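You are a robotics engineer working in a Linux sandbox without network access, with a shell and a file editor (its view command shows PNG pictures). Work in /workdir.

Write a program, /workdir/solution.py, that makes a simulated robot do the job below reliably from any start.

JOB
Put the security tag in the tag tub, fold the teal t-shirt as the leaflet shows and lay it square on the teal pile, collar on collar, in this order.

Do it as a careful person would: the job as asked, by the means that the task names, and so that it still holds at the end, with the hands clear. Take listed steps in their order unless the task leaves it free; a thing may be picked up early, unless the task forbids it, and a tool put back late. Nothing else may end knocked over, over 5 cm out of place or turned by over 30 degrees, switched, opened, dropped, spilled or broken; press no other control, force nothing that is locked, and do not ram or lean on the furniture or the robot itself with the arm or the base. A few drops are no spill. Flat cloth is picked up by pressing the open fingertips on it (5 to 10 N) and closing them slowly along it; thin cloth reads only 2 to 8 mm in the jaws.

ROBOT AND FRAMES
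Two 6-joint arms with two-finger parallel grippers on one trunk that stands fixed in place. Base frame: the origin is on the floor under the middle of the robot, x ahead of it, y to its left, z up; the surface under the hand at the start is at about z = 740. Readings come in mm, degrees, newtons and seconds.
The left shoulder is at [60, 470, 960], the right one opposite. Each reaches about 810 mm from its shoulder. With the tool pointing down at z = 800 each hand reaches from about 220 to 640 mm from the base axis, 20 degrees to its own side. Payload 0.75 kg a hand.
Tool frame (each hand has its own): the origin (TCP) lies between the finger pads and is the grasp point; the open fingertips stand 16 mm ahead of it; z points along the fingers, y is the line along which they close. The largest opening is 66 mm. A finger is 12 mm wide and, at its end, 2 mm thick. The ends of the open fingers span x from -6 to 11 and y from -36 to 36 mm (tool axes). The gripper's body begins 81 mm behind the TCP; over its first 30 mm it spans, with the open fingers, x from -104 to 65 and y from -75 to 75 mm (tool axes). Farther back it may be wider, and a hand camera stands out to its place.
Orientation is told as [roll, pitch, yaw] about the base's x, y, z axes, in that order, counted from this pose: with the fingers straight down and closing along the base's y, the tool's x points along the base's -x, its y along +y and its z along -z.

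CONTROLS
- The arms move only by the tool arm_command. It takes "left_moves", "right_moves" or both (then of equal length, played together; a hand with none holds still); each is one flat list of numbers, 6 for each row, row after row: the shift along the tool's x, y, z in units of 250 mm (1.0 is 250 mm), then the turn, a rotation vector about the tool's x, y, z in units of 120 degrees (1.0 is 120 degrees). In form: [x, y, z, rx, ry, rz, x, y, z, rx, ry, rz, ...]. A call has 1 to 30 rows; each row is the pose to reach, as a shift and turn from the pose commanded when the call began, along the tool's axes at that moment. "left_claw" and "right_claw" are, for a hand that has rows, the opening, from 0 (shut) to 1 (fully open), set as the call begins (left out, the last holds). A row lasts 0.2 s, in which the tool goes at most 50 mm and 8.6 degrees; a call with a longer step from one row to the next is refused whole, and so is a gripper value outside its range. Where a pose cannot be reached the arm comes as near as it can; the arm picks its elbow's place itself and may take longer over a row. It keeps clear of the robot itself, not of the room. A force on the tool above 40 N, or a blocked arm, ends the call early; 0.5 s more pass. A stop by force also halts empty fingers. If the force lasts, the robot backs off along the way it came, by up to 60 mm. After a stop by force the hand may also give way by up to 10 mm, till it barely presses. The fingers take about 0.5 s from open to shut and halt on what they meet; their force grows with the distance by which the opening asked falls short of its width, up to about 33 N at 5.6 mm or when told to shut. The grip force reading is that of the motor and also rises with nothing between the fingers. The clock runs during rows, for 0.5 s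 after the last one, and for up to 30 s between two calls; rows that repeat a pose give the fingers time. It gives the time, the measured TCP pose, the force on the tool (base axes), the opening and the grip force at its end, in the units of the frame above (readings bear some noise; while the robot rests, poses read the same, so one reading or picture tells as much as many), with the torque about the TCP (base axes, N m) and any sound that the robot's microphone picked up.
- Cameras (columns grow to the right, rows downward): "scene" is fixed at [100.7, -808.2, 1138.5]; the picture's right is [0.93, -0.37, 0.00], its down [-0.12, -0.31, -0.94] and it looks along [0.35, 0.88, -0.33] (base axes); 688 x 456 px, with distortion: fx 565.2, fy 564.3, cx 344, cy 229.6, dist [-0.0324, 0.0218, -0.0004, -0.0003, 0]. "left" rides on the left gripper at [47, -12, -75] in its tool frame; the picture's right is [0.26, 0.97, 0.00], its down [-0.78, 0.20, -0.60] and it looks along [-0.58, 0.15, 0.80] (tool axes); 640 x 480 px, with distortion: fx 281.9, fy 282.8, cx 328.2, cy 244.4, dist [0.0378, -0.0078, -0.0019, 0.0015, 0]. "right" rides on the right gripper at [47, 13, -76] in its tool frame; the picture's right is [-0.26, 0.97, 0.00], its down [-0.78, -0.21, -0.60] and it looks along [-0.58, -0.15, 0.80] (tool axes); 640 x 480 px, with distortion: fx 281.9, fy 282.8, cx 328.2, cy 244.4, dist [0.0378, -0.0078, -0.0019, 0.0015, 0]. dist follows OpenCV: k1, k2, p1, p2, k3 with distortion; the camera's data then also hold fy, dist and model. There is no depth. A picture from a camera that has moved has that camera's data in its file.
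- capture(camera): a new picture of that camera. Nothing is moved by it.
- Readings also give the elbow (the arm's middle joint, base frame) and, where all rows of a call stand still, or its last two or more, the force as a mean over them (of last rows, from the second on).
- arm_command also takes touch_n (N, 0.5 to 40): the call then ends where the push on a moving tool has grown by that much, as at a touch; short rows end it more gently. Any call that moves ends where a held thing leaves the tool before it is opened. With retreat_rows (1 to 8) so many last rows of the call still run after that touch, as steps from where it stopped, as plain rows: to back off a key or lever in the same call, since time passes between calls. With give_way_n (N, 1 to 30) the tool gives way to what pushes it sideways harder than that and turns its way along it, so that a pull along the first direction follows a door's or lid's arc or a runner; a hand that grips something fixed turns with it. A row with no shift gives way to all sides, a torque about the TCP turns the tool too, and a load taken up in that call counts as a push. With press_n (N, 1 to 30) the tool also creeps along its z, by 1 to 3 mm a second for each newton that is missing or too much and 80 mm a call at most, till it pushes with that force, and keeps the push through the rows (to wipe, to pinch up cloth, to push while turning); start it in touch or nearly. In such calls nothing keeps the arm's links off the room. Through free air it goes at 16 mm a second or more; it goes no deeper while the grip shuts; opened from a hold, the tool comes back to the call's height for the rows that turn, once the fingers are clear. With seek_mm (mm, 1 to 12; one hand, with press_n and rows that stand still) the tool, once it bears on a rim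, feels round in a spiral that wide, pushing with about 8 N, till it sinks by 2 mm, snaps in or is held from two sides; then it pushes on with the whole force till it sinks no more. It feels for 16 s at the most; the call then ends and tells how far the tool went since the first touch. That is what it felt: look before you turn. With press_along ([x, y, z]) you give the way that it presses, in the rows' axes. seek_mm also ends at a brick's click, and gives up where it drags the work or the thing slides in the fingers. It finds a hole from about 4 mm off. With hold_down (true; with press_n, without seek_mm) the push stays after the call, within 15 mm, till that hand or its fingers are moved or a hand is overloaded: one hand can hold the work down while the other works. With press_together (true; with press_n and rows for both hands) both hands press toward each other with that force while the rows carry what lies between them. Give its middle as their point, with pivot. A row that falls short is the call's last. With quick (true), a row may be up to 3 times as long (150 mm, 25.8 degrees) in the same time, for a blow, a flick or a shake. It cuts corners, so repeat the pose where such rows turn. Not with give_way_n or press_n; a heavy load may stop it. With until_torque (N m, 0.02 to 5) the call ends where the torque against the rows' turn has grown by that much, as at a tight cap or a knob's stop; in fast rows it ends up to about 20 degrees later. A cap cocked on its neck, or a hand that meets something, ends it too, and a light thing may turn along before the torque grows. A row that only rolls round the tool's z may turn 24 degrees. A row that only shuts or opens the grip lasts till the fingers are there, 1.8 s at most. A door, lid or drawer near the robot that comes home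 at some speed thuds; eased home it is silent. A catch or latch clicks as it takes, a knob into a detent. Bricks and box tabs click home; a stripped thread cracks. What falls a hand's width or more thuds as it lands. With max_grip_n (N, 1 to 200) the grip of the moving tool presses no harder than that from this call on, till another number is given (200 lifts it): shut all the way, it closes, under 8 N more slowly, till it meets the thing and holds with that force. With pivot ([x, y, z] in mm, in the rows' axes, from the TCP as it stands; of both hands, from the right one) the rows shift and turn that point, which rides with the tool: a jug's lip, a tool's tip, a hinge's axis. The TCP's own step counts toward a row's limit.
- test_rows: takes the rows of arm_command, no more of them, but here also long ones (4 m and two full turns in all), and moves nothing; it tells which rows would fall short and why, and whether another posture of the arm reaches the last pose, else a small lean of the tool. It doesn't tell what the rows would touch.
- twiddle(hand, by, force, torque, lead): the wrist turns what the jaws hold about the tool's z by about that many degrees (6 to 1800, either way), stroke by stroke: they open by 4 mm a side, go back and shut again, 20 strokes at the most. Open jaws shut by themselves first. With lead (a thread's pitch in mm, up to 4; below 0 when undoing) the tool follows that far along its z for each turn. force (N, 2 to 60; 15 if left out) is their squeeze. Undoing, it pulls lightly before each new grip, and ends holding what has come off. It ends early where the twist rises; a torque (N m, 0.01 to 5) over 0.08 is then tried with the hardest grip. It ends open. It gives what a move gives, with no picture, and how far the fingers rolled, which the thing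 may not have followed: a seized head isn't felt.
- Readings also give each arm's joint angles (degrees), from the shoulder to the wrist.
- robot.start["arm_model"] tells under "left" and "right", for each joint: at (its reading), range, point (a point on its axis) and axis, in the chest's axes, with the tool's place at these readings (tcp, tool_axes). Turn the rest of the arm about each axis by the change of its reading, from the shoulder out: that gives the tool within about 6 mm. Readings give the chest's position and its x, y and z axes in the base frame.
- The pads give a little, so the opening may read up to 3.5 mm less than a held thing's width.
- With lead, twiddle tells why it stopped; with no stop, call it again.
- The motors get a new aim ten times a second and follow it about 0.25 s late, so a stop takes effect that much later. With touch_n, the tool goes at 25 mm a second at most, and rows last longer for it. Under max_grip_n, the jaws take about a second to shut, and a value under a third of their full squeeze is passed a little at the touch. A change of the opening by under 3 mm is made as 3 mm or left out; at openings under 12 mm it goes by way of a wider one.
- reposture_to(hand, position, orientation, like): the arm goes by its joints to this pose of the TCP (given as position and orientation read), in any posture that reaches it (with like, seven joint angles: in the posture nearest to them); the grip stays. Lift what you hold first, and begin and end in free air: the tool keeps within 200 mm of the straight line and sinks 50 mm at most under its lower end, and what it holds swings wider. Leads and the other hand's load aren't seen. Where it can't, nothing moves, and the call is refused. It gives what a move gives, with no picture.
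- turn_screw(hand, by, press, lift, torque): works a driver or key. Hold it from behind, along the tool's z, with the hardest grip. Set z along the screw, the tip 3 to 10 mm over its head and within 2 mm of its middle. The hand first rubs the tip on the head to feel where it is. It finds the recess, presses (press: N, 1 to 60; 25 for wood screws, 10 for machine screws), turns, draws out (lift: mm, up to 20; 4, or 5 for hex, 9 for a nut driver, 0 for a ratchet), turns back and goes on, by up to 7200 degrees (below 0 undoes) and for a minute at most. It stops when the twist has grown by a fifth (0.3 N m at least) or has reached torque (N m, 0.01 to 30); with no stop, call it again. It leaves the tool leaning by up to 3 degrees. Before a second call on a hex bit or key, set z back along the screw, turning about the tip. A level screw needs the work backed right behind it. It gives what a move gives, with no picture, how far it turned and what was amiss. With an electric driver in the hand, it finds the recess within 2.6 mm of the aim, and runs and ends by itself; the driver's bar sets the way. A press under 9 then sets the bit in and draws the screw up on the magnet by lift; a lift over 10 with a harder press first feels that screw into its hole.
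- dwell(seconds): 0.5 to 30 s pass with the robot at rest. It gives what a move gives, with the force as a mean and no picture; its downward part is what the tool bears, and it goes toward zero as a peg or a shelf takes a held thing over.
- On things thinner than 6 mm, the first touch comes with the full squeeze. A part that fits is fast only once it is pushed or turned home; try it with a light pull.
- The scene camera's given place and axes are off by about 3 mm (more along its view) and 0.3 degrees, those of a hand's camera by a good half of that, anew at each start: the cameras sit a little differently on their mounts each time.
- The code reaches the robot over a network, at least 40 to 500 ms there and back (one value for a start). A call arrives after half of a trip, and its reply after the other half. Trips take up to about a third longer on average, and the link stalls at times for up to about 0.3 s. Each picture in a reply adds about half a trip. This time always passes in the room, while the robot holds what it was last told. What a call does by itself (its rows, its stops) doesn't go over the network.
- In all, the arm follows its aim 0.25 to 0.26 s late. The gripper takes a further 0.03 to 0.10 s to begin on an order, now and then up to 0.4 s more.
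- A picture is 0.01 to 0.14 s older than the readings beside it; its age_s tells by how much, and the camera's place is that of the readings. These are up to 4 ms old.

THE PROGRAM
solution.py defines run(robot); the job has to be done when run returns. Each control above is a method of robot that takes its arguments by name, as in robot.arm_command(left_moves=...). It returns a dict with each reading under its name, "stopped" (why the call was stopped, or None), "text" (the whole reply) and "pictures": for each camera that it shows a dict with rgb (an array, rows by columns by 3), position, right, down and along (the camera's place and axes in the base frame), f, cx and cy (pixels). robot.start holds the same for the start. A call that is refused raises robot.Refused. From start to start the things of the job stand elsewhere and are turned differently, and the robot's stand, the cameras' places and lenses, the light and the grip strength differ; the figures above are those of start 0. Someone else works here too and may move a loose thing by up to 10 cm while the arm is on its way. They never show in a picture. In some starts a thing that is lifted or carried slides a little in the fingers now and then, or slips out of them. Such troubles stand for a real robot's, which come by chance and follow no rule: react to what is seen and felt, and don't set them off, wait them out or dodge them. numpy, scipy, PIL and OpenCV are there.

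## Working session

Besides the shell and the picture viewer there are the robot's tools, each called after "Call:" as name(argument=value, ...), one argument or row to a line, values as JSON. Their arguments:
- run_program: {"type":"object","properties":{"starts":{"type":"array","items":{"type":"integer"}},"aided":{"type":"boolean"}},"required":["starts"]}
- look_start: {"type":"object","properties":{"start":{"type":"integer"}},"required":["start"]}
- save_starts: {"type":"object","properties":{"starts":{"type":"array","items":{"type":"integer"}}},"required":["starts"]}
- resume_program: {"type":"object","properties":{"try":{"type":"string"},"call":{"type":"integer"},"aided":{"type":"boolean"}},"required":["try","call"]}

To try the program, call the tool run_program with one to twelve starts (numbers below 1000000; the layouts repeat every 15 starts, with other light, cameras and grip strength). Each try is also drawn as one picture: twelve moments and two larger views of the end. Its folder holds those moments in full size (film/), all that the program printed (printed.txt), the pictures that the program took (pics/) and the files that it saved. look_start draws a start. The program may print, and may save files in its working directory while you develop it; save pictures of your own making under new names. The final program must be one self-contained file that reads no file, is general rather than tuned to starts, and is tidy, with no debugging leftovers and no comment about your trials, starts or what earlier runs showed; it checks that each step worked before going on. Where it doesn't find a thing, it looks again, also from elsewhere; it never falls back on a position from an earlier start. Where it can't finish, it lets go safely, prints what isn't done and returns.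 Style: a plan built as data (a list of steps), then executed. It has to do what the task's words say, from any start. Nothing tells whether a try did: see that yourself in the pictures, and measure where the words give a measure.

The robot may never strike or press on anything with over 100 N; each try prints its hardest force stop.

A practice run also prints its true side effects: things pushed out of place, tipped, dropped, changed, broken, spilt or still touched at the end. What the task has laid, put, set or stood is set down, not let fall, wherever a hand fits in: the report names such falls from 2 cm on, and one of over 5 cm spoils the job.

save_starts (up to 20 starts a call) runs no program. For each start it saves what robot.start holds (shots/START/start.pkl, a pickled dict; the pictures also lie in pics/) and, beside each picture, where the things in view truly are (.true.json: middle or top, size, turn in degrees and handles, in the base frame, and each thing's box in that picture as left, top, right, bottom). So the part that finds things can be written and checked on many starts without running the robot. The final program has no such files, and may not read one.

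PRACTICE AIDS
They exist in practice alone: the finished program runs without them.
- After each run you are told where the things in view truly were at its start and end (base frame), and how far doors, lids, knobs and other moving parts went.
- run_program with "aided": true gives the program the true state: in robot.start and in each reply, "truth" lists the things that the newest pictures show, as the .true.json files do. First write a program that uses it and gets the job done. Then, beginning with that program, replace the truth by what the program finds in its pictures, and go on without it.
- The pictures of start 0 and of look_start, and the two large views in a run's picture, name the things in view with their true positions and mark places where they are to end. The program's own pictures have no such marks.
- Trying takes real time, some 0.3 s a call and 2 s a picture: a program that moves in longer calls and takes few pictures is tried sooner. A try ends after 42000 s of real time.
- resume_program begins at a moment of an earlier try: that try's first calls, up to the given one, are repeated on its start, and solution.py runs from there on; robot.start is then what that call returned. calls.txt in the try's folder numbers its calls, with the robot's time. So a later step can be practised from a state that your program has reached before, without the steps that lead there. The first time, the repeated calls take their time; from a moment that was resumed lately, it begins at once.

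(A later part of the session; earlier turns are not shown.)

```bash
cd /workdir && cat dev/spy.py dev/x0.py dev/x1.py dev/e8.py
```

```text
import pickle, time
np.set_printoptions(precision=1, suppress=True, linewidth=200)
LOG = []
def note(*a):
    with open('notes.txt', 'a') as f: print(*a, file=f)
class Spy:
    def __init__(s, robot):
        s.r = robot; s.start = robot.start; s.Refused = robot.Refused; s.hands = None; s.n = 0; s.t0 = time.time()
        LOG.append({**robot.start, 'call': 'start'})
    def __getattr__(s, name):
        def f(**kw):
            rep = getattr(s.r, name)(**kw); s.n += 1
            d = {**rep, 'call': name, 'n': s.n, 'args': {k: v for k, v in kw.items() if 'moves' not in k}}; LOG.append(d)
            if name == 'arm_command':
                for h in SIDES:
                    if h + '_moves' in kw and s.hands:
                        a = s.hands.arms[h]; m = a.miss(rep); d[h + '_dbg'] = dict(angles=a.angles.copy(), play=a.play.copy(), trim=a.trim.copy(), aim=a.aim.copy(), offsets=a.offsets.copy())
                        note(f"{s.n:3d} t={rep['time']:.1f} w={time.time()-s.t0:.0f} {h[0]} n={len(kw[h+'_moves'])//6} at={a.waypoint(rep)} miss={m[:3]} F={np.array(rep[h+'_ft_force'])} g={rep[h+'_grip_width']} gf={rep[h+'_finger_force']} {str(rep['stopped'])[:90] if rep['stopped'] else ''}")
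            else: note(f"{s.n:3d} {name} {kw if name!='test_rows' else ''}")
            for t in rep.get('truth', []):
                if t['name'] == 'teal t-shirt' and name == 'capture' and kw['camera'] == 'scene': note('    SHIRT', t.get('own_corners'), 'neck', t.get('neck'), 'top', t.get('top_z'), 'open', t.get('lies_open'))
            return rep
        return f
    def save(s):
        for d in LOG:
            for p in d.get('pictures', {}).values():
                if not isinstance(p['rgb'], bytes): p['rgb'] = cv2.imencode('.png', p['rgb'])[1].tobytes()
        pickle.dump(LOG, open('log.pkl', 'wb'))

CENTRES={0:(501,142),1:(430,76),2:(499,60),3:(442,114),4:(464,99),5:(414,80),6:(478,105),7:(489,132),8:(462,107),9:(431,35),10:(434,-29),11:(433,118),12:(431,1),13:(419,25),14:(443,178)}
def layout(robot):
    t=[t for t in robot.start['truth'] if t['name']=='teal t-shirt'][0]['centre']
    return min(CENTRES,key=lambda k:np.hypot(CENTRES[k][0]-t[0],CENTRES[k][1]-t[1]))
def tag(name):
    LOG[-1].setdefault('tags', []).append(name); note('####', name)
def shirt_truth():
    for d in LOG[::-1]:
        for t in d.get('truth', []):
            if 'own_corners' in t: return t
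def level_grip(arm, xy, z, axis, near_yaw=None):
    out = bearing(np.array(xy[:2]) - arm.shoulder[:2])
    yaw = wrap(axis - 90, out if near_yaw is None else near_yaw, 180)
    try: point = arm.within_reach(way(xy, z - 14, yaw), wrap(yaw, out, 180))
    except Trouble: point = arm.within_reach(way(xy, z - 14, yaw))
    return raised(point, 14 + 6 * np.sin(np.radians(np.linalg.norm(point[4:]))))
def trace(cell, points, pose, views, rough=(40, 30, 20, 12), spread=5):
    rigid = Shape("teal", points, pose, False)
    fit([rigid], views, limits=rough)
    shape = Shape("teal", points, rigid.pose, False, supple(points, spread))
    fit([shape], views, limits=(25, 15, 10, 6))
    note('   trace', shape.pose, shape.support)
    return shape
def overview(cell, name=''):
    views = cell.look_from({'left': way((430, 360), 1070, -90), 'right': way((400, -200), 1070, 85)}) + cell.look('scene')
    tag('ov ' + name); return views
def slide(cell, starts, ends, press=12, opening=66):
    H = cell.hands
    H.follow({s: [raised(p, 70), raised(p, 22)] for s, p in starts.items()}, opening=opening); H.settle(starts)
    H.go({s: raised(p, -press) for s, p in starts.items()}, step=20)
    H.go({s: raised(p, -press) for s, p in ends.items()}, step=15)
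    H.go({s: raised(p, 60) for s, p in ends.items()}, step=25)
def edge_grip(cell, side, edge, inward, tilt, opening, outside, advance, press, near_yaw=None):
    H = cell.hands; d = heading(inward); c, s = heading(tilt); half = opening / 2 + 1
    xy = edge[:2] + (half * c - outside) * d
    if tilt: g = way(xy, 740 + half * s, wrap(inward + 90, bearing(xy - cell.arms[side].shoulder[:2]) if near_yaw is None else near_yaw, 180), tilt * d)
    else: g = level_grip(cell.arms[side], xy, 742, inward, near_yaw)
    H.follow({side: [raised(g, 70), raised(g, 22)]}, opening=opening); H.settle([side])
    H.go({side: raised(g, -press)}, step=14)
    g = g + np.r_[advance * d, 0, 0, 0, 0]
    if advance: H.go({side: raised(g, -press)}, step=8)
    cell.look(side); tag('before ' + side)
    H.stay([side], opening=0)
    return g

FINE = np.stack(np.meshgrid(np.arange(140, 780, 2.0), np.arange(-640, 700, 2.0)), -1)

def silhouette(cell, views, z):
    """The shirt's outline on the table, as points."""
    points = np.dstack([FINE, np.full(FINE.shape[:2], z)]); votes = 0
    for view in views:
        eye = view.frame()[0]; pile = cell.pile.points()
        shadow = eye[:2] + (pile[:, :2] - eye[:2]) * ((eye[2] - z) / (eye[2] - pile[:, 2:]))
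        clear = 1 - footprint((shadow - FINE[0, 0]) * 2, 24, 0, FINE.shape[:2], True)
        votes = votes + view.sample("teal", points) * clear - view.sample("table", points)
    cells = cv2.morphologyEx((cv2.GaussianBlur(votes, (0, 0), 1.0) > 0.3).astype(np.uint8), cv2.MORPH_CLOSE, np.ones((5, 5)))
    contour = max(cv2.findContours(cells, cv2.RETR_EXTERNAL, cv2.CHAIN_APPROX_NONE)[0], key=cv2.contourArea)
    out = FINE[0, 0] + 2.0 * contour[:, 0]
    LOG[-1]['contour'] = out
    return out

def own(points, pose):
    return (np.asarray(points)[..., :2] - pose[:2]) @ about_z(pose[2])[:2, :2]

def farthest(points, direction):
    reach = points @ heading(direction)
    return points[reach > reach.max() - 2].mean(axis=0)

def border(points, direction, low, high):
    """How far the points reach toward a bearing, within a band across it."""
    along, across = own(points, [0, 0, direction]).T
    steps = np.arange(low, high, 4.0)
    return np.median([along[np.abs(across - s) <= 2].max() for s in steps if (np.abs(across - s) <= 2).any()])

def box(points, turn):
    """Middle, turn, length and width of a roughly oblong outline."""
    for _ in range(3):
        p = own(points, [0, 0, turn]); low, high = np.percentile(p, [3, 97], axis=0); mid = (low + high) / 2; half = (high - low) / 2; p = p - mid
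        ends = [(border(p, 90, -b, -a), -border(p, -90, a, b)) for a, b in (np.array([-.8, -.3]) * half[0], np.array([.2, .7]) * half[0])]
        centre = np.mean(ends, axis=1); front, back = border(p, 0, -.7 * half[1], .7 * half[1]), -border(p, 180, -.7 * half[1], .7 * half[1])
        middle = placed(mid + [(front + back) / 2, centre.mean()], [0, 0, turn])
        turn = turn + np.degrees(np.arctan2(centre[1] - centre[0], half[0]))
    return np.r_[middle, turn], front - back, -np.diff(ends, axis=1).ravel()

def view_shirt(cell, name, x, ys, z=745):
    views = cell.look_from({'left': way((x, ys[0]), 1090, 0), 'right': way((x, ys[1]), 1090, 0)})
    cell.look('scene'); tag('ov ' + name)
    return silhouette(cell, views, z)

def firm(arm, point):
    """The waypoint that presses the fingertips on the spot with about 10 N."""
    return raised(point, -np.clip(2 + (np.linalg.norm(point[:2] - arm.shoulder[:2]) - 300) / 35, 3, 12))

def press_on(cell, spots, opening):
    H = cell.hands
    H.follow({s: [raised(p, 65), raised(p, 20)] for s, p in spots.items()}, opening=opening); H.settle(spots)
    aims = {s: firm(cell.arms[s], p) for s, p in spots.items()}
    H.go(aims, step=12)
    short = {s: spots[s][2] - cell.arms[s].waypoint(H.reading)[2] for s in spots}; note('   short', short)
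    if max(short.values()) > 3:
        for s in spots: cell.arms[s].trim[2] -= np.clip(short[s], 0, 5)
        H.go(aims, step=12)

def grasp(cell, grips, opening, lift=22):
    H = cell.hands
    press_on(cell, grips, opening); cell.look(*grips); tag('before')
    H.stay(grips, opening=0)
    H.go({s: raised(g, lift) for s, g in grips.items()}, step=20)
    return min(H.width(s) for s in grips) > 0.8

def drag(cell, spots, start, goal, z, axis=90, opening=66):
    H = cell.hands
    def at(pose, near): return {s: level_grip(cell.arms[s], placed(p, pose), z, pose[2] + axis, near.get(s)) for s, p in spots.items()}
    mid = at((start + goal) / 2, {}); near = {s: p[3] for s, p in mid.items()}
    press_on(cell, at(start, near), opening)
    path = [at(start + t * (goal - start), near) for t in np.linspace(0, 1, 7)[1:]]
    H.follow({s: [firm(cell.arms[s], p[s]) for p in path] for s in spots}, step=16)
    H.go({s: raised(p, 70) for s, p in path[-1].items()}, step=25)

def stroke(cell, ways, z, length=48, opening=20):
    H = cell.hands
    H.stay(ways, opening=opening)
    at = lambda s, d, zz: np.r_[H.aim(s)[:2] + d * heading(ways[s]), zz, H.aim(s)[3:]]
    H.follow({s: [at(s, 14, z[s]), at(s, length, z[s]), at(s, length + 5, z[s] + 70)] for s in ways}, step=15)

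def swing(start, crease, end, shares, rise=.85):
    r = np.linalg.norm(end[:2] - crease[:2])
    return [np.r_[crease[:2] + (end[:2] - crease[:2]) * -np.cos(np.pi * t), max(745 + rise * r * np.sin(np.pi * t), end[2] * (t > .5)), start[3:] + t * (end[3:] - start[3:])] for t in shares] + [end]
# tension, shoulder (depth, opening), lay drag, hem width, hem grip (opening, tilt), packet grip (opening, tilt)
VARS={0:(8,(12,44),45,160,(40,0),(66,0)),1:(0,(12,44),45,160,(56,0),(50,15)),2:(16,(12,44),45,175,(40,0),(50,0)),3:(8,(18,36),45,160,(48,12),(66,15)),
      4:(8,(12,56),20,175,(56,0),(66,0)),5:(8,(18,48),70,160,(40,0),(50,0)),6:(16,(18,44),20,160,(56,0),(66,15)),7:(0,(18,44),70,185,(48,0),(50,15)),
      8:(8,(12,44),70,160,(48,12),(66,0)),9:(16,(12,36),70,150,(48,0),(50,0)),12:(8,(12,44),45,150,(40,0),(66,15)),13:(24,(14,44),45,175,(48,12),(50,15))}
def run(robot):
    robot = Spy(robot); cell = Cell(robot); H = robot.hands = cell.hands; L, R = cell.arms['left'], cell.arms['right']
    try:
        k = layout(robot); tension, (sd, so), laydrag, hemw, (ho, ht), (po, pt) = VARS[k]; note('VAR', k, VARS[k])
        survey(cell); note('   pile', cell.pile.pose)
        Q = np.array([405., 35, -15])
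        drag(cell, {'right': (-85, -130), 'left': (-60, 130)}, cell.shirt.pose.copy(), Q, 745, 0)
        views = cell.look_from({'left': way((330, 250), 1050, 0), 'right': way((330, -120), 1050, 0)}); tag('ov drag')
        shirt = Shape('teal', RUMPLED, Q, False); fit([shirt], views, limits=(40, 30, 20, 12, 8, 5)); P = shirt.pose; note('   shirt', P, shirt.support, placed((26, 26), P), shirt_truth()['own_corners'][1])
        g = level_grip(L, placed(np.array([26, 26]) + 24 * heading(146) + 20 * heading(-124), P), 746, P[2] + 146, -139)
        if not grasp(cell, {'left': g}, 34): raise Trouble('corner')
        H.follow({'left': [way(placed((-40, 10), P), 835, g[3]), way(placed((-125, 25), P), 860, g[3] + 25)]}, step=30)
        views = cell.look_from({'right': way(placed((150, -92), P), 880, 165)})
        top = Shape('teal', RUMPLED[11:20], P, False); fit([top], views, limits=(20, 12, 8, 5)); P = top.pose; note('   shoulder', P, top.support)
        g = level_grip(R, placed((92 - sd, -94), P), 742, P[2] + 90, 165)
        if not grasp(cell, {'right': g}, so): raise Trouble('shoulder')
        ys = -165 + 17 + sd; dy = 92 - sd + 315 + tension; vr = 94 - so / 2; hang = 262 + vr; up = 126 - vr; xe = 597 - so / 2
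        def both(x, z): return {'right': way((x, ys), z, 90), 'left': way((x, ys + dy), z + up, -90)}
        def route_of(*pts): return {h: [p[h] for p in pts] for h in SIDES}
        x0 = xe - hang - laydrag
        H.follow(route_of({'right': way((440, -120), 900, 140), 'left': way((330, 170), 960, -100)}, both(350, 1060), both(x0, 740 + hang + 22)), step=35)
        H.settle(SIDES); cell.look('scene', 'left', 'right'); tag('hang')
        H.follow(route_of(both(x0, 740 + hang + 5), both(x0 + 30 + laydrag, 740 + hang - 22), both(xe - 130, 740 + 150), both(xe - 25, 740 + 42)), step=22)
        cell.look('scene'); tag('laid')
        P = np.array([597 - 94., -165 + 109, -90.]); crease = placed((-315, hemw / 2), P); r = 126 - hemw / 2
        end = way(crease - [r - 8, 0], 754, -90, (12, 0))
        H.follow({'right': [way((xe - 8, ys), 765, 90), way((xe - 2, ys), 758, 90), way((xe - 2, ys), 758, 90)], 'left': [way(crease + [12, tension], 740 + r + 8, -90), way(crease + [-r / 2, tension / 2], 740 + r * .8, -90, (6, 0)), end]}, step=15)
        stroke(cell, {'left': 180}, {'left': 749})
        stroke(cell, {'right': 0}, {'right': 754}, 32, 24)
        pts = view_shirt(cell, 'half', 300, (230, -90))
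        p = own(pts, P); far = [border(p, 90, -70, -20), border(p, 90, 260, 310)]; note('   far', far)
        turn = np.degrees(np.arctan2((far[0] - 94) - (far[1] - hemw / 2), 330)); P = np.r_[placed((0, far[0] - 94), P), P[2] + turn]; p = own(pts, P)
        tip, corner = farthest(p, -85), farthest(p, -135); neck, hem = p[:, 0].max(), -border(p, 180, -80, 80); note('   half', P, 'tip', tip, 'corner', corner, 'neck', neck, 'hem', hem)
        tip, hold = placed(tip, P), np.array([corner[0] + 20, -border(p, -90, corner[0] + 12, corner[0] + 30)])
        grips = {'right': level_grip(R, tip + 15 * heading(P[2] + 100), 742, P[2] + 100, 90), 'left': level_grip(L, placed(hold + [0, 15], P), 742, P[2] + 90, -90)}
        if not grasp(cell, grips, 40): raise Trouble('near side')
        routes = {}
        for h, u, v, z in (('right', own(tip, P)[0], own(tip, P)[1], 758), ('left', *hold, 754)):
            vc = -(94 + (hemw / 2 - 94) * (92 - u) / 427); r = vc - v - 35
            end = way(placed((u - (8 if h == 'left' else 0), vc + r - 8), P), z, grips[h][3]); routes[h] = swing(grips[h], placed((u, vc), P), end, (.2, .35, .5, .65, .8, .9))
        H.follow(routes, step=20)
        stroke(cell, {h: P[2] + 90 for h in SIDES}, {'left': 750, 'right': 753})
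        pts = view_shirt(cell, 'strip', 420, (230, -90), 748)
        P, length, widths = box(pts, P[2]); note('   strip', P, length, widths); p = own(pts, P)
        hem, neck = -border(p, 180, -25, 25), p[:, 0].max(); d = heading(P[2]); hold = ho - 7
        g = way(placed((hem - 7 + ho / 2, 0), P), 746, P[2] + 90, ht * d)
        if not grasp(cell, {'left': g}, ho, 15): raise Trouble('hem')
        pull = 170; shift = -(pull + ho / 2) * d; start = g - np.r_[pull * d, 0, 0, 0, 0]
        H.go({'left': raised(start, 15)}, step=22); cell.look('scene'); tag('pulled')
        crease = placed((neck - 225, 0), P) + shift; r = neck - 225 - hem - hold
        end = way(crease + (r - 15) * d, 770, g[3]); pts = swing(start, crease, end, (.15, .3, .4, .5, .6, .7, .8, .9))
        H.follow({'left': pts[:4]}, step=25); cell.look('scene', 'right'); tag('hem up')
        H.follow({'left': pts[4:]}, step=20); cell.look('scene'); tag('hem down')
        stroke(cell, {'left': P[2]}, {'left': 763}, hold + 12, 24)
        pts = view_shirt(cell, 'packet', 420, (280, 20), 752)
        P, length, widths = box(pts, P[2]); note('   packet', P, length, widths)
        H.go({'right': way((380, -250), 1070, 0)})
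        Q = np.array([425., 10, -10])
        drag(cell, {'left': (0, 0)}, P, Q, 753, 0)
        pts = view_shirt(cell, 'turned', 320, (160, -130), 752)
        P, length, widths = box(pts, Q[2]); note('   packet', P, length, widths); d = heading(P[2])
        H.go({'left': way((330, 330), 900, -90, (0, -40))})
        g = way(placed((-length / 2 - 7 + po / 2, 0), P), 742 + po / 2 * np.sin(np.radians(pt)) + 3 * (pt == 0), P[2] + 90, pt * d)
        if not grasp(cell, {'right': g}, po, 30): raise Trouble('packet')
        H.follow({'right': [way(g[:2] + 25 * d, 840, g[3]), way(g[:2] + 150 * d, 960, g[3]), way(g[:2] + 160 * d, 1070, g[3])]}, step=25)
        cell.look('scene'); tag('packet up')
        pile = cell.pile.pose; yaw = g[3] + pile[2] - P[2] - 180; hold = po - 7 - 10; hang = length + 8 - hold
        def at(u, up, lean): return R.leaning(way(placed((u, 0), pile), 802 + up, yaw), pile[2], lean)
        H.follow({'right': [way((480, -150), 1070, (yaw + g[3]) / 2), at(135, hang + 30, 0)]}, step=30); H.settle(['right']); cell.look('scene'); tag('over pile')
        H.follow({'right': [at(135, hang + 5, 0), at(85, hang - 22, 10), at(-115 + hold + 55, 80, 20), at(-115 + hold + 10, 36, 30)]}, step=18); cell.look('scene'); tag('on pile')
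        H.stay(['right'], opening=50)
        H.follow({'right': [at(-115 + hold - 30, 40, 30), at(-115 + hold - 55, 48, 30), at(-115 + hold - 55, 130, 10)]}, step=20)
        H.go({'right': way(placed((-100, 0), pile), 1080, pile[2])}, opening=66); cell.look('right', 'scene'); tag('ov end')
        H.go({'right': way(placed((0, 200), pile), 900, pile[2] - 90)}); cell.look('right'); tag('side')
    except Trouble as e: note('TROUBLE', e)
    except robot.Refused as e: note('REFUSED', e)
    finally: robot.save()
```

```bash
cd /workdir && cat dev/p2.py dev/p3.py dev/p4.py; cat dev/off.py dev/r4.py dev/q3.py dev/r7.py
```

```text
# ---------------------------------------------------------------- seeing

class View:
    """One picture, sorted into the colours of the table and of the things on it."""

    def __init__(self, picture, mount, arm=None, reading=None):
        self.mount, self.arm = mount, arm
        self.position = np.array(picture["position"], float)
        self.axes = np.array([picture["right"], picture["down"], picture["along"]], float).T
        self.matrix = np.array([[picture["f"], 0, picture["cx"]], [0, picture["fy"], picture["cy"]], [0, 0, 1]])
        self.distortion = np.array(picture["dist"], float)
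        self.angles = arm.joints(*arm.read(reading)) if arm else None
        self.found = {}
        image = np.log(cv2.GaussianBlur(picture["rgb"].astype(np.float32), (0, 0), 0.8) + 6)
        red, green, blue = np.moveaxis(image, 2, 0)
        brown = (red - green > 0.08) & (red - green < 0.45) & (green - blue > 0) & (green - blue < 0.45) & (red > 4.5)
        brown &= np.abs(red - 2 * green + blue) < 0.2
        red, green, blue = np.moveaxis(image - (np.median(image[brown], axis=0) if brown.any() else 0), 2, 0)
        cool, yellow = (green + blue) / 2 - red, green - blue
        self.levels = {"teal": cool, "yellow": yellow, "white": cool}
        masks = {"table": (np.abs(cool) < 0.16) & (np.abs(yellow) < 0.17) & (green > -0.75),
                 "teal": (cool > 0.6) & (yellow < 0) & (yellow > -0.5) & (green > -0.8),
                 "yellow": (yellow > 0.35) & (green - red > -0.15) & (green - red < 0.25) & (green > -0.6),
                 "white": (cool > 0.19) & (cool < 0.6) & (yellow < -0.08) & (green > -0.5),
                 "pale": (cool > 0.15) & (cool < 0.6) & (green > 0.15),
                 "orange": (cool < -0.1) & (red > 0)}
        self.masks = {name: cv2.morphologyEx(mask.astype(np.uint8), cv2.MORPH_OPEN, np.ones((3, 3)))
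                      for name, mask in masks.items()}

    def frame(self):
        """The camera's place and axes, corrected by the calibration."""
        position, axes = self.position + self.axes @ self.mount[:3], self.axes @ rotation(self.mount[3:])
        if self.arm is None:
            return position, axes
        (read, read_axes), (true, true_axes) = self.arm.pose(self.angles), self.arm.pose(self.angles + self.arm.offsets)
        turn = true_axes @ read_axes.T
        return true + turn @ (position - read), turn @ axes

    def sample(self, name, points):
        """A colour's mask at points of the room; 0 outside the picture."""
        position, axes = self.frame()
        x, y, z = np.moveaxis((points - position) @ axes, -1, 0)
        x, y = x / np.maximum(z, 1), y / np.maximum(z, 1)
        square = np.minimum(x * x + y * y, 3)
        k1, k2, p1, p2, _ = self.distortion
        scale = 1 + k1 * square + k2 * square ** 2
        column = self.matrix[0, 0] * (x * scale + 2 * p1 * x * y + p2 * (square + 2 * x * x)) + self.matrix[0, 2]
        row = self.matrix[1, 1] * (y * scale + 2 * p2 * x * y + p1 * (square + 2 * y * y)) + self.matrix[1, 2]
        return pick(self.masks[name], np.stack([column, row], -1)).astype(np.float32)

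    def edges(self, colour):
        """Where a colour borders on what it lies on: rays (x/z, y/z) and outward directions."""
        if colour not in self.found:
            mask, level = self.masks[colour], self.levels[colour]
            contours = cv2.findContours(mask, cv2.RETR_LIST, cv2.CHAIN_APPROX_NONE)[0]
            spots = np.vstack([c[::4, 0] for c in contours if len(c) > 16] + [[[0, 0]]])
            soft = cv2.GaussianBlur(mask.astype(np.float32), (0, 0), 2.0)
            outward = -np.stack([cv2.Sobel(soft, cv2.CV_32F, *d)[spots[:, 1], spots[:, 0]] for d in ((1, 0), (0, 1))], 1)
            outward /= np.linalg.norm(outward, axis=1, keepdims=True) + 1e-9
            across = spots[:, None] + outward[:, None] * np.arange(-2.5, 6.6, 0.5)[:, None]
            ground = self.masks["table"] | self.masks["teal"] & ~mask
            clean = (pick(mask, across[:, :1]) * pick(ground, across[:, -3:])).all(axis=1)
            profile = pick(np.exp(-level), across, cv2.INTER_LINEAR)
            inside = np.clip((profile - profile[:, -1:]) / (profile[:, :1] - profile[:, -1:] + 1e-6), 0, 1)
            pixels = spots + outward * (inside.sum(axis=1, keepdims=True) / 2 - 2.75)
            rays = cv2.undistortPoints(pixels[:, None], self.matrix, self.distortion)[:, 0]
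            self.found[colour] = rays[clean], outward[clean]
        return self.found[colour]


def pick(image, pixels, mode=cv2.INTER_NEAREST):
    pixels = np.clip(pixels, -9, 9999).astype(np.float32)
    return cv2.remap(image, pixels[..., 0], pixels[..., 1], mode)


class Shape:
    """A thing's model: flat outline or convex solid, at a pose that the pictures refine."""

    def __init__(self, colour, points, pose, solid=True, play=()):
        """play: (shifts of the points for one unit, likely units) for each way the shape may vary."""
        self.colour, self.base, self.solid = colour, np.array(points, float), solid
        self.modes = np.array([mode for mode, _ in play]).reshape(len(play), *self.base.shape)
        self.values = np.r_[pose, np.zeros(len(play))]
        self.spread = np.r_[60.0, 60.0, 25.0, [spread for _, spread in play]]
        self.support = 0.0

    @property
    def pose(self):
        return self.values[:3]

    def own_points(self):
        return self.base + np.tensordot(self.values[3:], self.modes, 1)

    def points(self):
        return placed(self.own_points(), self.pose)

    def match(self, view, limit):
        """Pairs a view's edges with sides of the silhouette: rays, ends of the sides, and noise."""
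        position, axes = view.frame()
        seen = (self.points() - position) @ axes
        ahead = np.flatnonzero(seen[:, 2] > 15)
        flat = seen[:, :2] / np.maximum(seen[:, 2:], 15)
        if self.solid and len(ahead) > 2:
            first = ahead[cv2.convexHull(flat[ahead].astype(np.float32), clockwise=True, returnPoints=False).ravel()]
            second = np.roll(first, -1)
        else:
            first = ahead[np.isin((ahead + 1) % len(seen), ahead)]
            second = (first + 1) % len(seen)
        rays, outward = view.edges(self.colour)
        if not len(first) or not len(rays):
            return rays[:0], first[:0], second[:0], np.zeros(0)
        side = flat[second] - flat[first]
        length = np.linalg.norm(side, axis=1) + 1e-9
        to = rays[:, None] - flat[first]
        share = np.clip((to * side).sum(axis=2) / length ** 2, 0, 1)
        depth = 1 / ((1 - share) / seen[first, 2] + share / seen[second, 2])
        gap = np.linalg.norm(to - share[..., None] * side, axis=2) * depth
        gap[outward @ (side[:, ::-1] * [-1, 1]).T < 0.7 * length] = np.inf
        index, nearest = np.arange(len(rays)), gap.argmin(axis=1)
        keep = gap[index, nearest] < limit
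        noise = np.hypot(0.7 / view.matrix[0, 0], 1.5 / depth[index, nearest])
        return rays[keep], first[nearest][keep], second[nearest][keep], noise[keep]


def fit(shapes, views, calibration=(), limits=(45, 30, 20, 12, 8, 6, 5)):
    """Fits shapes, and the given calibration values, to the edges in the views.

    calibration lists (array, inverse covariance about zero); the arrays are changed in place.
    """
    blocks = [(shape.values, np.diag(shape.spread ** -2)) for shape in shapes] + list(calibration)
    prior = block_diag(*[matrix for _, matrix in blocks])
    expected = np.concatenate([np.r_[shape.pose, np.zeros(len(shape.modes))] for shape in shapes]
                              + [np.zeros(len(array)) for array, _ in calibration])

    def errors(pairs):
        frames = {view: view.frame() for view in views}
        points = {shape: shape.points() for shape in shapes}
        found = []
        for (shape, view), (rays, first, second, noise) in pairs.items():
            seen = (points[shape] - frames[view][0]) @ frames[view][1]
            plane = np.cross(seen[first], seen[second])
            found.append(((plane[:, :2] * rays).sum(axis=1) + plane[:, 2]) / np.hypot(*plane[:, :2].T) / noise)
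        return np.concatenate(found)

    for limit in limits:
        pairs = {(shape, view): shape.match(view, limit) for shape in shapes for view in views}
        error, slopes = errors(pairs), []
        for array, _ in blocks:
            for k in range(len(array)):
                array[k] += 0.01
                slopes.append((errors(pairs) - error) / 0.01)
                array[k] -= 0.01
        slopes, now, change = np.array(slopes).T, np.concatenate([a for a, _ in blocks]), np.zeros(len(prior))
        for _ in range(4):
            weighted = slopes.T * 0.15 / ((limit / 5) ** 2 + (error + slopes @ change) ** 2)
            change = np.linalg.solve(weighted @ slopes + prior, prior @ (expected - now) - weighted @ error)
        for array, _ in blocks:
            array += change[:len(array)]
            change = change[len(array):]
    for shape in shapes:
        shape.support = sum(len(shape.match(view, limits[-1])[0]) for view in views)


CELL = 4.0
MAP_CORNER = np.array([120.0, -760.0])
MAP = np.stack(np.meshgrid(np.arange(120, 860, CELL), np.arange(-760, 760, CELL)), -1)


def evidence(views, colour, z):
    """A map of the table at height z: near 1 where the views show a colour, near -1 where they don't."""
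    points = np.dstack([MAP, np.full(MAP.shape[:2], z)])
    present = sum(view.sample(colour, points) for view in views)
    absent = sum(view.sample(name, points) for view in views for name in ("table", "teal") if name != colour)
    return (present - absent) / (present + absent + 0.5)


def footprint(points, margin=0.0, corner=MAP_CORNER, size=MAP.shape[:2], solid=False):
    """The cells of a map that an outline covers."""
    cells = np.zeros(size, np.uint8)
    outline = np.round((np.asarray(points)[:, :2] - corner) / CELL * 16).astype(np.int32)
    outline = cv2.convexHull(outline) if solid else outline
    cv2.fillPoly(cells, [outline], 1, shift=4)
    if margin:
        cv2.polylines(cells, [outline], True, 1, int(2 * margin / CELL), shift=4)
    return cells.astype(np.float32)


def search(chart, points, turns, solid=True):
    """The pose at which an outline best fits a map, and a score of 1 for a full fit."""
    half = int(np.linalg.norm(np.asarray(points)[:, :2], axis=1).max() / CELL) + 9
    best = np.zeros(3), -1.0
    for turn in turns:
        inner, near, outer = (footprint(placed(points, [0, 0, turn]), margin, -half * CELL, (2 * half + 1,) * 2, solid)
                              for margin in (0, 10, 26))
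        pattern = inner / inner.sum() - (outer - near) / (outer - near).sum()
        _, score, _, cell = cv2.minMaxLoc(cv2.filter2D(chart, -1, pattern / 2, borderType=cv2.BORDER_CONSTANT))
        if score > best[1]:
            best = np.r_[MAP_CORNER + CELL * np.array(cell), turn], score
    return best


def rounded_box(length, width, radius, levels):
    """Points on a box with round corners; levels lists (z, inset)."""
    return np.array([[*(np.sign(heading(corner + 45)) * (np.array([length, width]) / 2 - radius - inset)
                        + radius * heading(corner + turn)), z]
                     for z, inset in levels for corner in (0, 90, 180, 270) for turn in (0, 45, 90)])


def stretches(points, spread):
    """Play in a shape's length and width, in mm."""
    return [(np.outer(np.sign(points[:, axis]) / 2, np.eye(3)[axis]), spread) for axis in (0, 1)]


# ---------------------------------------------------------------- the things

# The shirt's own frame: x toward the collar, the origin midway between the tips of the sleeves.
# It comes face up, with the hem thrown slantwise over the chest.
RUMPLED = [(-87, 204, 742), (-73, 167, 742), (-125, 168, 743), (-180, 169, 744), (-248, 213, 746), (-276, 171, 750),
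           (-232, 88, 750), (-190, 6, 750), (-146, -80, 750), (-101, -163, 749), (-76, -167, 742), (-87, -204, 742),
           (1, -262, 742), (37, -207, 742), (68, -151, 742), (109, -52, 742), (100, -35, 742), (95, 0, 742),
           (100, 35, 742), (109, 52, 742), (68, 151, 742), (37, 207, 742), (1, 262, 742)]
THROWN_CORNER = (26, 26, 747)
COLLAR = [(109, -52, 742), (100, -35, 742), (95, 0, 742), (100, 35, 742), (109, 52, 742)]
OPEN_SIDE = [(68, 151, 742), (37, 207, 742), (1, 262, 742), (-87, 204, 742), (-74, 167, 742), (-200, 168, 742),
             (-335, 168, 742)]
FOLDED_SIDE = [(92, 94, 746), (-20, 94, 747), (-120, 94, 747), (-230, 94, 747), (-335, 94, 746)]
PACKET_SIDE = [(92, 94, 748), (-10, 94, 750), (-112, 90, 750), (-120, 45, 750)]
PILE = [(x, side * y, z) for side in (1, -1) for x, y, z in [
    (-117, 0, 746), (-114, 62, 746), (-106, 83, 746), (20, 91, 746), (90, 93, 746), (112, 53, 746),
    (-111, 0, 795), (-108, 60, 795), (-102, 84, 795), (20, 92, 795), (87, 90, 795), (98, 53, 795)]]
TUB = rounded_box(131, 81, 8, [(741, 3), (780, 0)])
TAG = np.vstack([rounded_box(60, 22, 6, [(741, 0), (750, 0)]), rounded_box(24, 24, 11, [(752, 0), (763, 4)]) + [18, 0, 0]])


def outline(near, far):
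    """The outline of the shirt face down, from its two sides, each listed from the collar on."""
    middle = (np.array(near[-1]) + far[-1]) * [0.5, 0, 0.5]
    return np.vstack([COLLAR, far, middle, np.array(near[::-1]) * [1, -1, 1]])


def supple(points, spread):
    """Play in each corner of an outline, in mm."""
    return [(np.outer(corner, axis), spread) for corner in np.eye(len(points)) for axis in np.eye(3)[:2]]


class Cell:
    """The robot, and what it knows of the table."""

    def __init__(self, robot):
        self.robot = robot
        self.hands = Hands(robot)
        self.arms = self.hands.arms
        self.mounts = {camera: np.zeros(6) for camera in (*SIDES, "scene")}
        self.views = self.take_in(robot.start)
        self.shirt = self.pile = self.tub = self.tag = None

    def take_in(self, reply):
        return [View(picture, self.mounts[camera], self.arms.get(camera), self.hands.reading)
                for camera, picture in reply["pictures"].items()]

    def look(self, *cameras):
        return [view for camera in cameras for view in self.take_in(self.robot.capture(camera=camera))]

    def look_from(self, posts):
        self.hands.go(posts, opening=OPENING)
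        return self.look(*posts)

    def calibration(self):
        mount = np.diag(np.array([1.5, 1.5, 1.5, 0.15, 0.15, 0.15]) ** -2)
        return ([(arm.offsets, arm.offsets_prior()) for arm in self.arms.values()]
                + [(values, mount if camera in SIDES else mount / 3) for camera, values in self.mounts.items()])


def find(views, colour, points, z, turns, least, mask=1.0, solid=True):
    """The shape of a thing that the views show, or None."""
    pose, score = search(evidence(views, colour, z) * mask, points, turns, solid)
    return Shape(colour, points, pose, solid) if score >= least else None


SURVEY = [{"left": way((260, 200), 1115, 0), "right": way((260, -260), 1115, 0)},
          {"left": way((400, 330), 1100, -80), "right": way((400, -330), 1100, 80)}]


def survey(cell):
    for posts in SURVEY:
        cell.views += cell.look_from(posts)
    views = cell.views
    cell.shirt = find(views, "teal", RUMPLED, 744, range(-180, 180, 5), 0.5, solid=False)
    fit([cell.shirt], views, cell.calibration(), (70, 50, 35, 25, 15, 10))
    cell.pile = find(views, "teal", PILE, 780, range(-45, 46, 6), 0.5, 1 - footprint(cell.shirt.points(), 20))
    cell.tub = find(views, "yellow", TUB, 760, range(-90, 90, 10), 0.4)
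    fit([cell.shirt, cell.pile, cell.tub], views, cell.calibration(), (25, 15, 10, 7, 5))
    cell.tag = find_tag(views)


def find_tag(views, mask=1.0):
    found = find(views, "white", TAG, 750, range(-90, 90, 15), 0.4, mask)
    if found is None:
        return None
    both = [Shape("white", TAG, found.pose + [0, 0, turn]) for turn in (0, 180)]
    for shape in both:
        fit([shape], views, limits=(12, 8, 5, 4, 1.5))
    return max(both, key=lambda shape: shape.support)


def free_spot(cell, views):
    """A bare place on the table that both hands reach."""
    bare = evidence(views, "teal", TABLE + 2) < -0.5
    room = cv2.distanceTransform(bare.astype(np.uint8), cv2.DIST_L2, 5) * CELL
    for arm in cell.arms.values():
        room[np.linalg.norm(MAP - arm.shoulder[:2], axis=2) > 580] = 0
    room[MAP[..., 0] < 280] = 0
    return MAP.reshape(-1, 2)[room.argmax()]


def move_tag(cell):
    hands = cell.hands
    spot = free_spot(cell, cell.views)
    note('tag', cell.tag.pose, 'spot', spot)
    for side in SIDES:
        yaw = wrap(cell.tag.pose[2], -30 if side == "left" else 20, 180)
        hands.go({side: way(cell.tag.pose, TABLE + 90, yaw)}, opening=OPENING)
        views = cell.look(side)
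        cell.tag = find_tag(views, footprint([cell.tag.pose, cell.tag.pose], 150))
        note('tag', cell.tag.pose, cell.tag.support)
        yaw = wrap(cell.tag.pose[2], yaw, 180)
        grip = way(placed([3, 0], cell.tag.pose), TABLE + 4, yaw)
        hands.go({side: raised(grip, 35)}, opening=46)
        hands.settle([side])
        hands.go({side: grip}, step=20)
        hands.stay([side], opening=0)
        if side == "left":
            goal = way(spot, TABLE + 5, 0)
            hands.follow({side: [raised(grip, 32), raised(goal, 32)]})
        else:
            across = wrap(cell.tub.pose[2] + 90, 0, 180)
            goal = way(cell.tub.pose, TABLE + 10, across - 40 * np.sign(across), (-max(0, 280 - cell.tub.pose[0]) / 3, 0))
            hands.follow({side: [raised(grip, 50), raised(goal, 45)]})
            cell.look(side)
        hands.settle([side])
        hands.go({side: goal}, step=20)
        hands.stay([side], opening=hands.width(side) + 9)
        hands.go({side: raised(goal, 90)})
        cell.tag.values[:3] = [*spot, cell.tag.pose[2] - yaw]
        cell.look_from({side: way((400, 300 if side == "left" else -250), 1000, -70 if side == "left" else 0)})
import sys,pickle,glob,numpy as np,cv2,time,json
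sys.path.insert(0,'/workdir'); import solution as S
np.set_printoptions(precision=1,suppress=True,linewidth=200)
def load(run,st):
    L=pickle.load(open(f'/workdir/runs/{run:03d}_start{st}/log.pkl','rb'))
    for d in L:
        for p in d.get('pictures',{}).values():
            if isinstance(p['rgb'],bytes): p['rgb']=cv2.imdecode(np.frombuffer(p['rgb'],np.uint8),1)
    return L
def views(L,arms=None,mounts=None):
    arms=arms or {h:S.Arm(h,L[0]) for h in S.SIDES}; mounts=mounts or {c:np.zeros(6) for c in ('left','right','scene')}; V=[]
    for d in L:
        if 'left_position' in d: last=d
        for c,p in d.get('pictures',{}).items():
            v=S.View(p,mounts[c],arms.get(c),last); v.cam=c; v.rgb=p['rgb']; v.n=d.get('n',0); v.pic=p; V.append(v)
    return arms,mounts,V
def truth(st): return json.load(open(f'/workdir/shots/{st%15}/pics/000_scene.true.json'))['things']
def rigid(A,B):
    a,b=A-A.mean(0),B-B.mean(0); th=np.arctan2((a[:,0]*b[:,1]-a[:,1]*b[:,0]).sum(),(a*b).sum())
    R=np.array([[np.cos(th),-np.sin(th)],[np.sin(th),np.cos(th)]]); return np.r_[B.mean(0)-R@A.mean(0),np.degrees(th)]
def shirt_pose(T):
    t=[t for t in T if 'own_corners' in t][0]
    return rigid(np.array([[26,26],[10,-251],[9,251],[96,1.]]),np.array(t['own_corners'][1:]+[t['neck']])[:,:2])
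def draw(v,shapes,cols=('teal',),limit=8):
    im=v.rgb[:,:,::-1].copy(); pos,ax=v.frame()
    def px(P): return cv2.projectPoints(np.asarray(P,float).reshape(-1,3),np.zeros(3),np.zeros(3),v.matrix,v.distortion)[0][:,0]
    for c in cols:
        r,_=v.edges(c)
        if len(r):
            for q in px(np.c_[r,np.ones(len(r))]): cv2.circle(im,tuple(int(x) for x in q),1,(255,0,0),-1)
    for s in shapes:
        seen=(s.points()-pos)@ax; ok=(seen[:,2]>15)&(np.abs(seen[:,:2]).max(1)<1.6*seen[:,2])
        if ok.sum()<3: continue
        q=px(seen[ok]).astype(np.int32)
        cv2.polylines(im,[cv2.convexHull(q) if s.solid else q],True,(0,0,255),1)
    return im if v.cam=='scene' else im[::-1,::-1]
def sheet(ims,cols=4,W=400,f='/workdir/dev/z.png'):
    ims=[cv2.resize(np.ascontiguousarray(i),(W,W*3//4),interpolation=cv2.INTER_AREA) for i in ims]
    while len(ims)%cols: ims.append(ims[0]*0)
    cv2.imwrite(f,np.vstack([np.hstack(ims[i:i+cols]) for i in range(0,len(ims),cols)]))
def calibrated(run,st):
    L=load(run,st); arms,mounts,V=views(L)
    for d in L[::-1]:
        for h in S.SIDES:
            if h+'_dbg' in d and not arms[h].offsets.any(): arms[h].offsets[:]=d[h+'_dbg']['offsets']
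    return L,arms,V
def ortho(v,z=745,x0=150,x1=700,y0=-280,y1=380,s=.75):
    X,Y=np.meshgrid(np.arange(x1,x0,-1/s),np.arange(y1,y0,-1/s),indexing='ij')
    v.masks['rgb']=v.rgb[:,:,::-1].copy(); return v.sample('rgb',np.dstack([X,Y,np.full_like(X,z)])).astype(np.uint8)
def mosaic(vs,z=745,**k):
    ims=np.array([ortho(v,z,**k) for v in vs]); out=ims[0].copy()
    for im in ims[1:]:
        dark=(out.max(2)<75)&(im.max(2)>out.max(2)); out[dark]=im[dark]
    return out
def grid(ims,cols,f='/workdir/dev/z.png'):
    ims=list(ims)
    while len(ims)%cols: ims.append(ims[0]*0)
    cv2.imwrite(f,np.vstack([np.hstack(ims[i:i+cols]) for i in range(0,len(ims),cols)]))
def label(im,t): im=np.ascontiguousarray(im); cv2.putText(im,str(t),(4,16),0,0.55,(0,0,255),2); return im
def tagged(L,V,name):
    """views taken in the captures that end at a tag"""
    out=[]
    for i,d in enumerate(L):
        if name in d.get('tags',[]):
            ns=[]
            while L[i]['call']=='capture': ns.append(L[i]['n']); i-=1
            out.append([v for v in V if v.n in ns])
    return out
def crop(v,c,r,W=400,Hh=300):
    pos,ax=v.frame(); c=(np.array(c,float)-pos)@ax; u=(c[:2]/c[2]*v.matrix[0,0]+v.matrix[:2,2]); q=int(r*v.matrix[0,0]/c[2])
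    im=cv2.resize(cv2.getRectSubPix(v.rgb[:,:,::-1].copy(),(2*q,int(2*q*Hh/W)),tuple(u)),(W,Hh),interpolation=cv2.INTER_CUBIC)
    return im if v.cam=='scene' else np.ascontiguousarray(im[::-1,::-1])
def top(L,V,name,i=0,**k):
    t=tagged(L,V,name); k={**dict(x0=170,x1=720,y0=-320,y1=400,s=.55),**k}
    if len(t)<=i and i>=0 or not t: return np.zeros((len(np.arange(k['x1'],k['x0'],-1/k['s'])),len(np.arange(k['y1'],k['y0'],-1/k['s'])),3),np.uint8)
    return mosaic([v for v in t[i] if v.cam!='scene'],k.pop('z',745),**k)
import sys,re,glob
run=int(sys.argv[1])
for f in sorted(glob.glob(f'/workdir/runs/{run:03d}_start*/notes.txt'),key=lambda f:int(re.search(r'start(\d+)',f)[1])):
    out=[];L=open(f).read().splitlines()
    for i,l in enumerate(L):
        if l.startswith('VAR'): out.append(l[4:].replace(' ',''))
        if l.startswith('####'): out.append('|'+l[5:])
        if l.startswith('MISSED'): out.append('X')
        if l.startswith(('TROUBLE','REFUSED')): out.append('!'+l[8:80])
        m=re.match(r'\s*(\d+) t=.* ([lr]) n=1 .* g=([\d.]+) gf=([\d.]+)',l)
        if m and float(m[4])>3 and float(m[3])<15: out.append(m[2]+m[3])
    print(re.search(r'start(\d+)',f)[1],' '.join(out), re.findall(r'w=(\d+)',' '.join(L))[-1]+'s')
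from off import *
run=int(sys.argv[1]); names=sys.argv[2].split(','); cols=int(sys.argv[3]); ims=[]
for st in map(int,sys.argv[4:]):
    L,arms,V=calibrated(run,st)
    for n in names: ims.append(label(top(L,V,'ov '+n),f'{st} {n}'))
grid(ims,cols)
from off import *
run,st,n0=map(int,sys.argv[1:4]); L,arms,V=calibrated(run,st); ims=[]
for v in V:
    if v.n<n0: continue
    if v.cam=='scene':
        pos,ax=v.frame(); c=(np.array([480,130,790])-pos)@ax; u=(c[:2]/c[2]*v.matrix[0,0]+v.matrix[:2,2]); q=int(230*v.matrix[0,0]/c[2])
        ims.append(label(cv2.resize(cv2.getRectSubPix(v.rgb[:,:,::-1].copy(),(2*q,int(1.5*q)),tuple(u)),(400,300),interpolation=cv2.INTER_CUBIC),f'{v.n} scene'))
    elif len(sys.argv)<5 or v.cam in sys.argv[4:]: ims.append(label(v.rgb[::-1,::-1,::-1],f'{v.n} {v.cam}'))
sheet(ims[:16],4)
```

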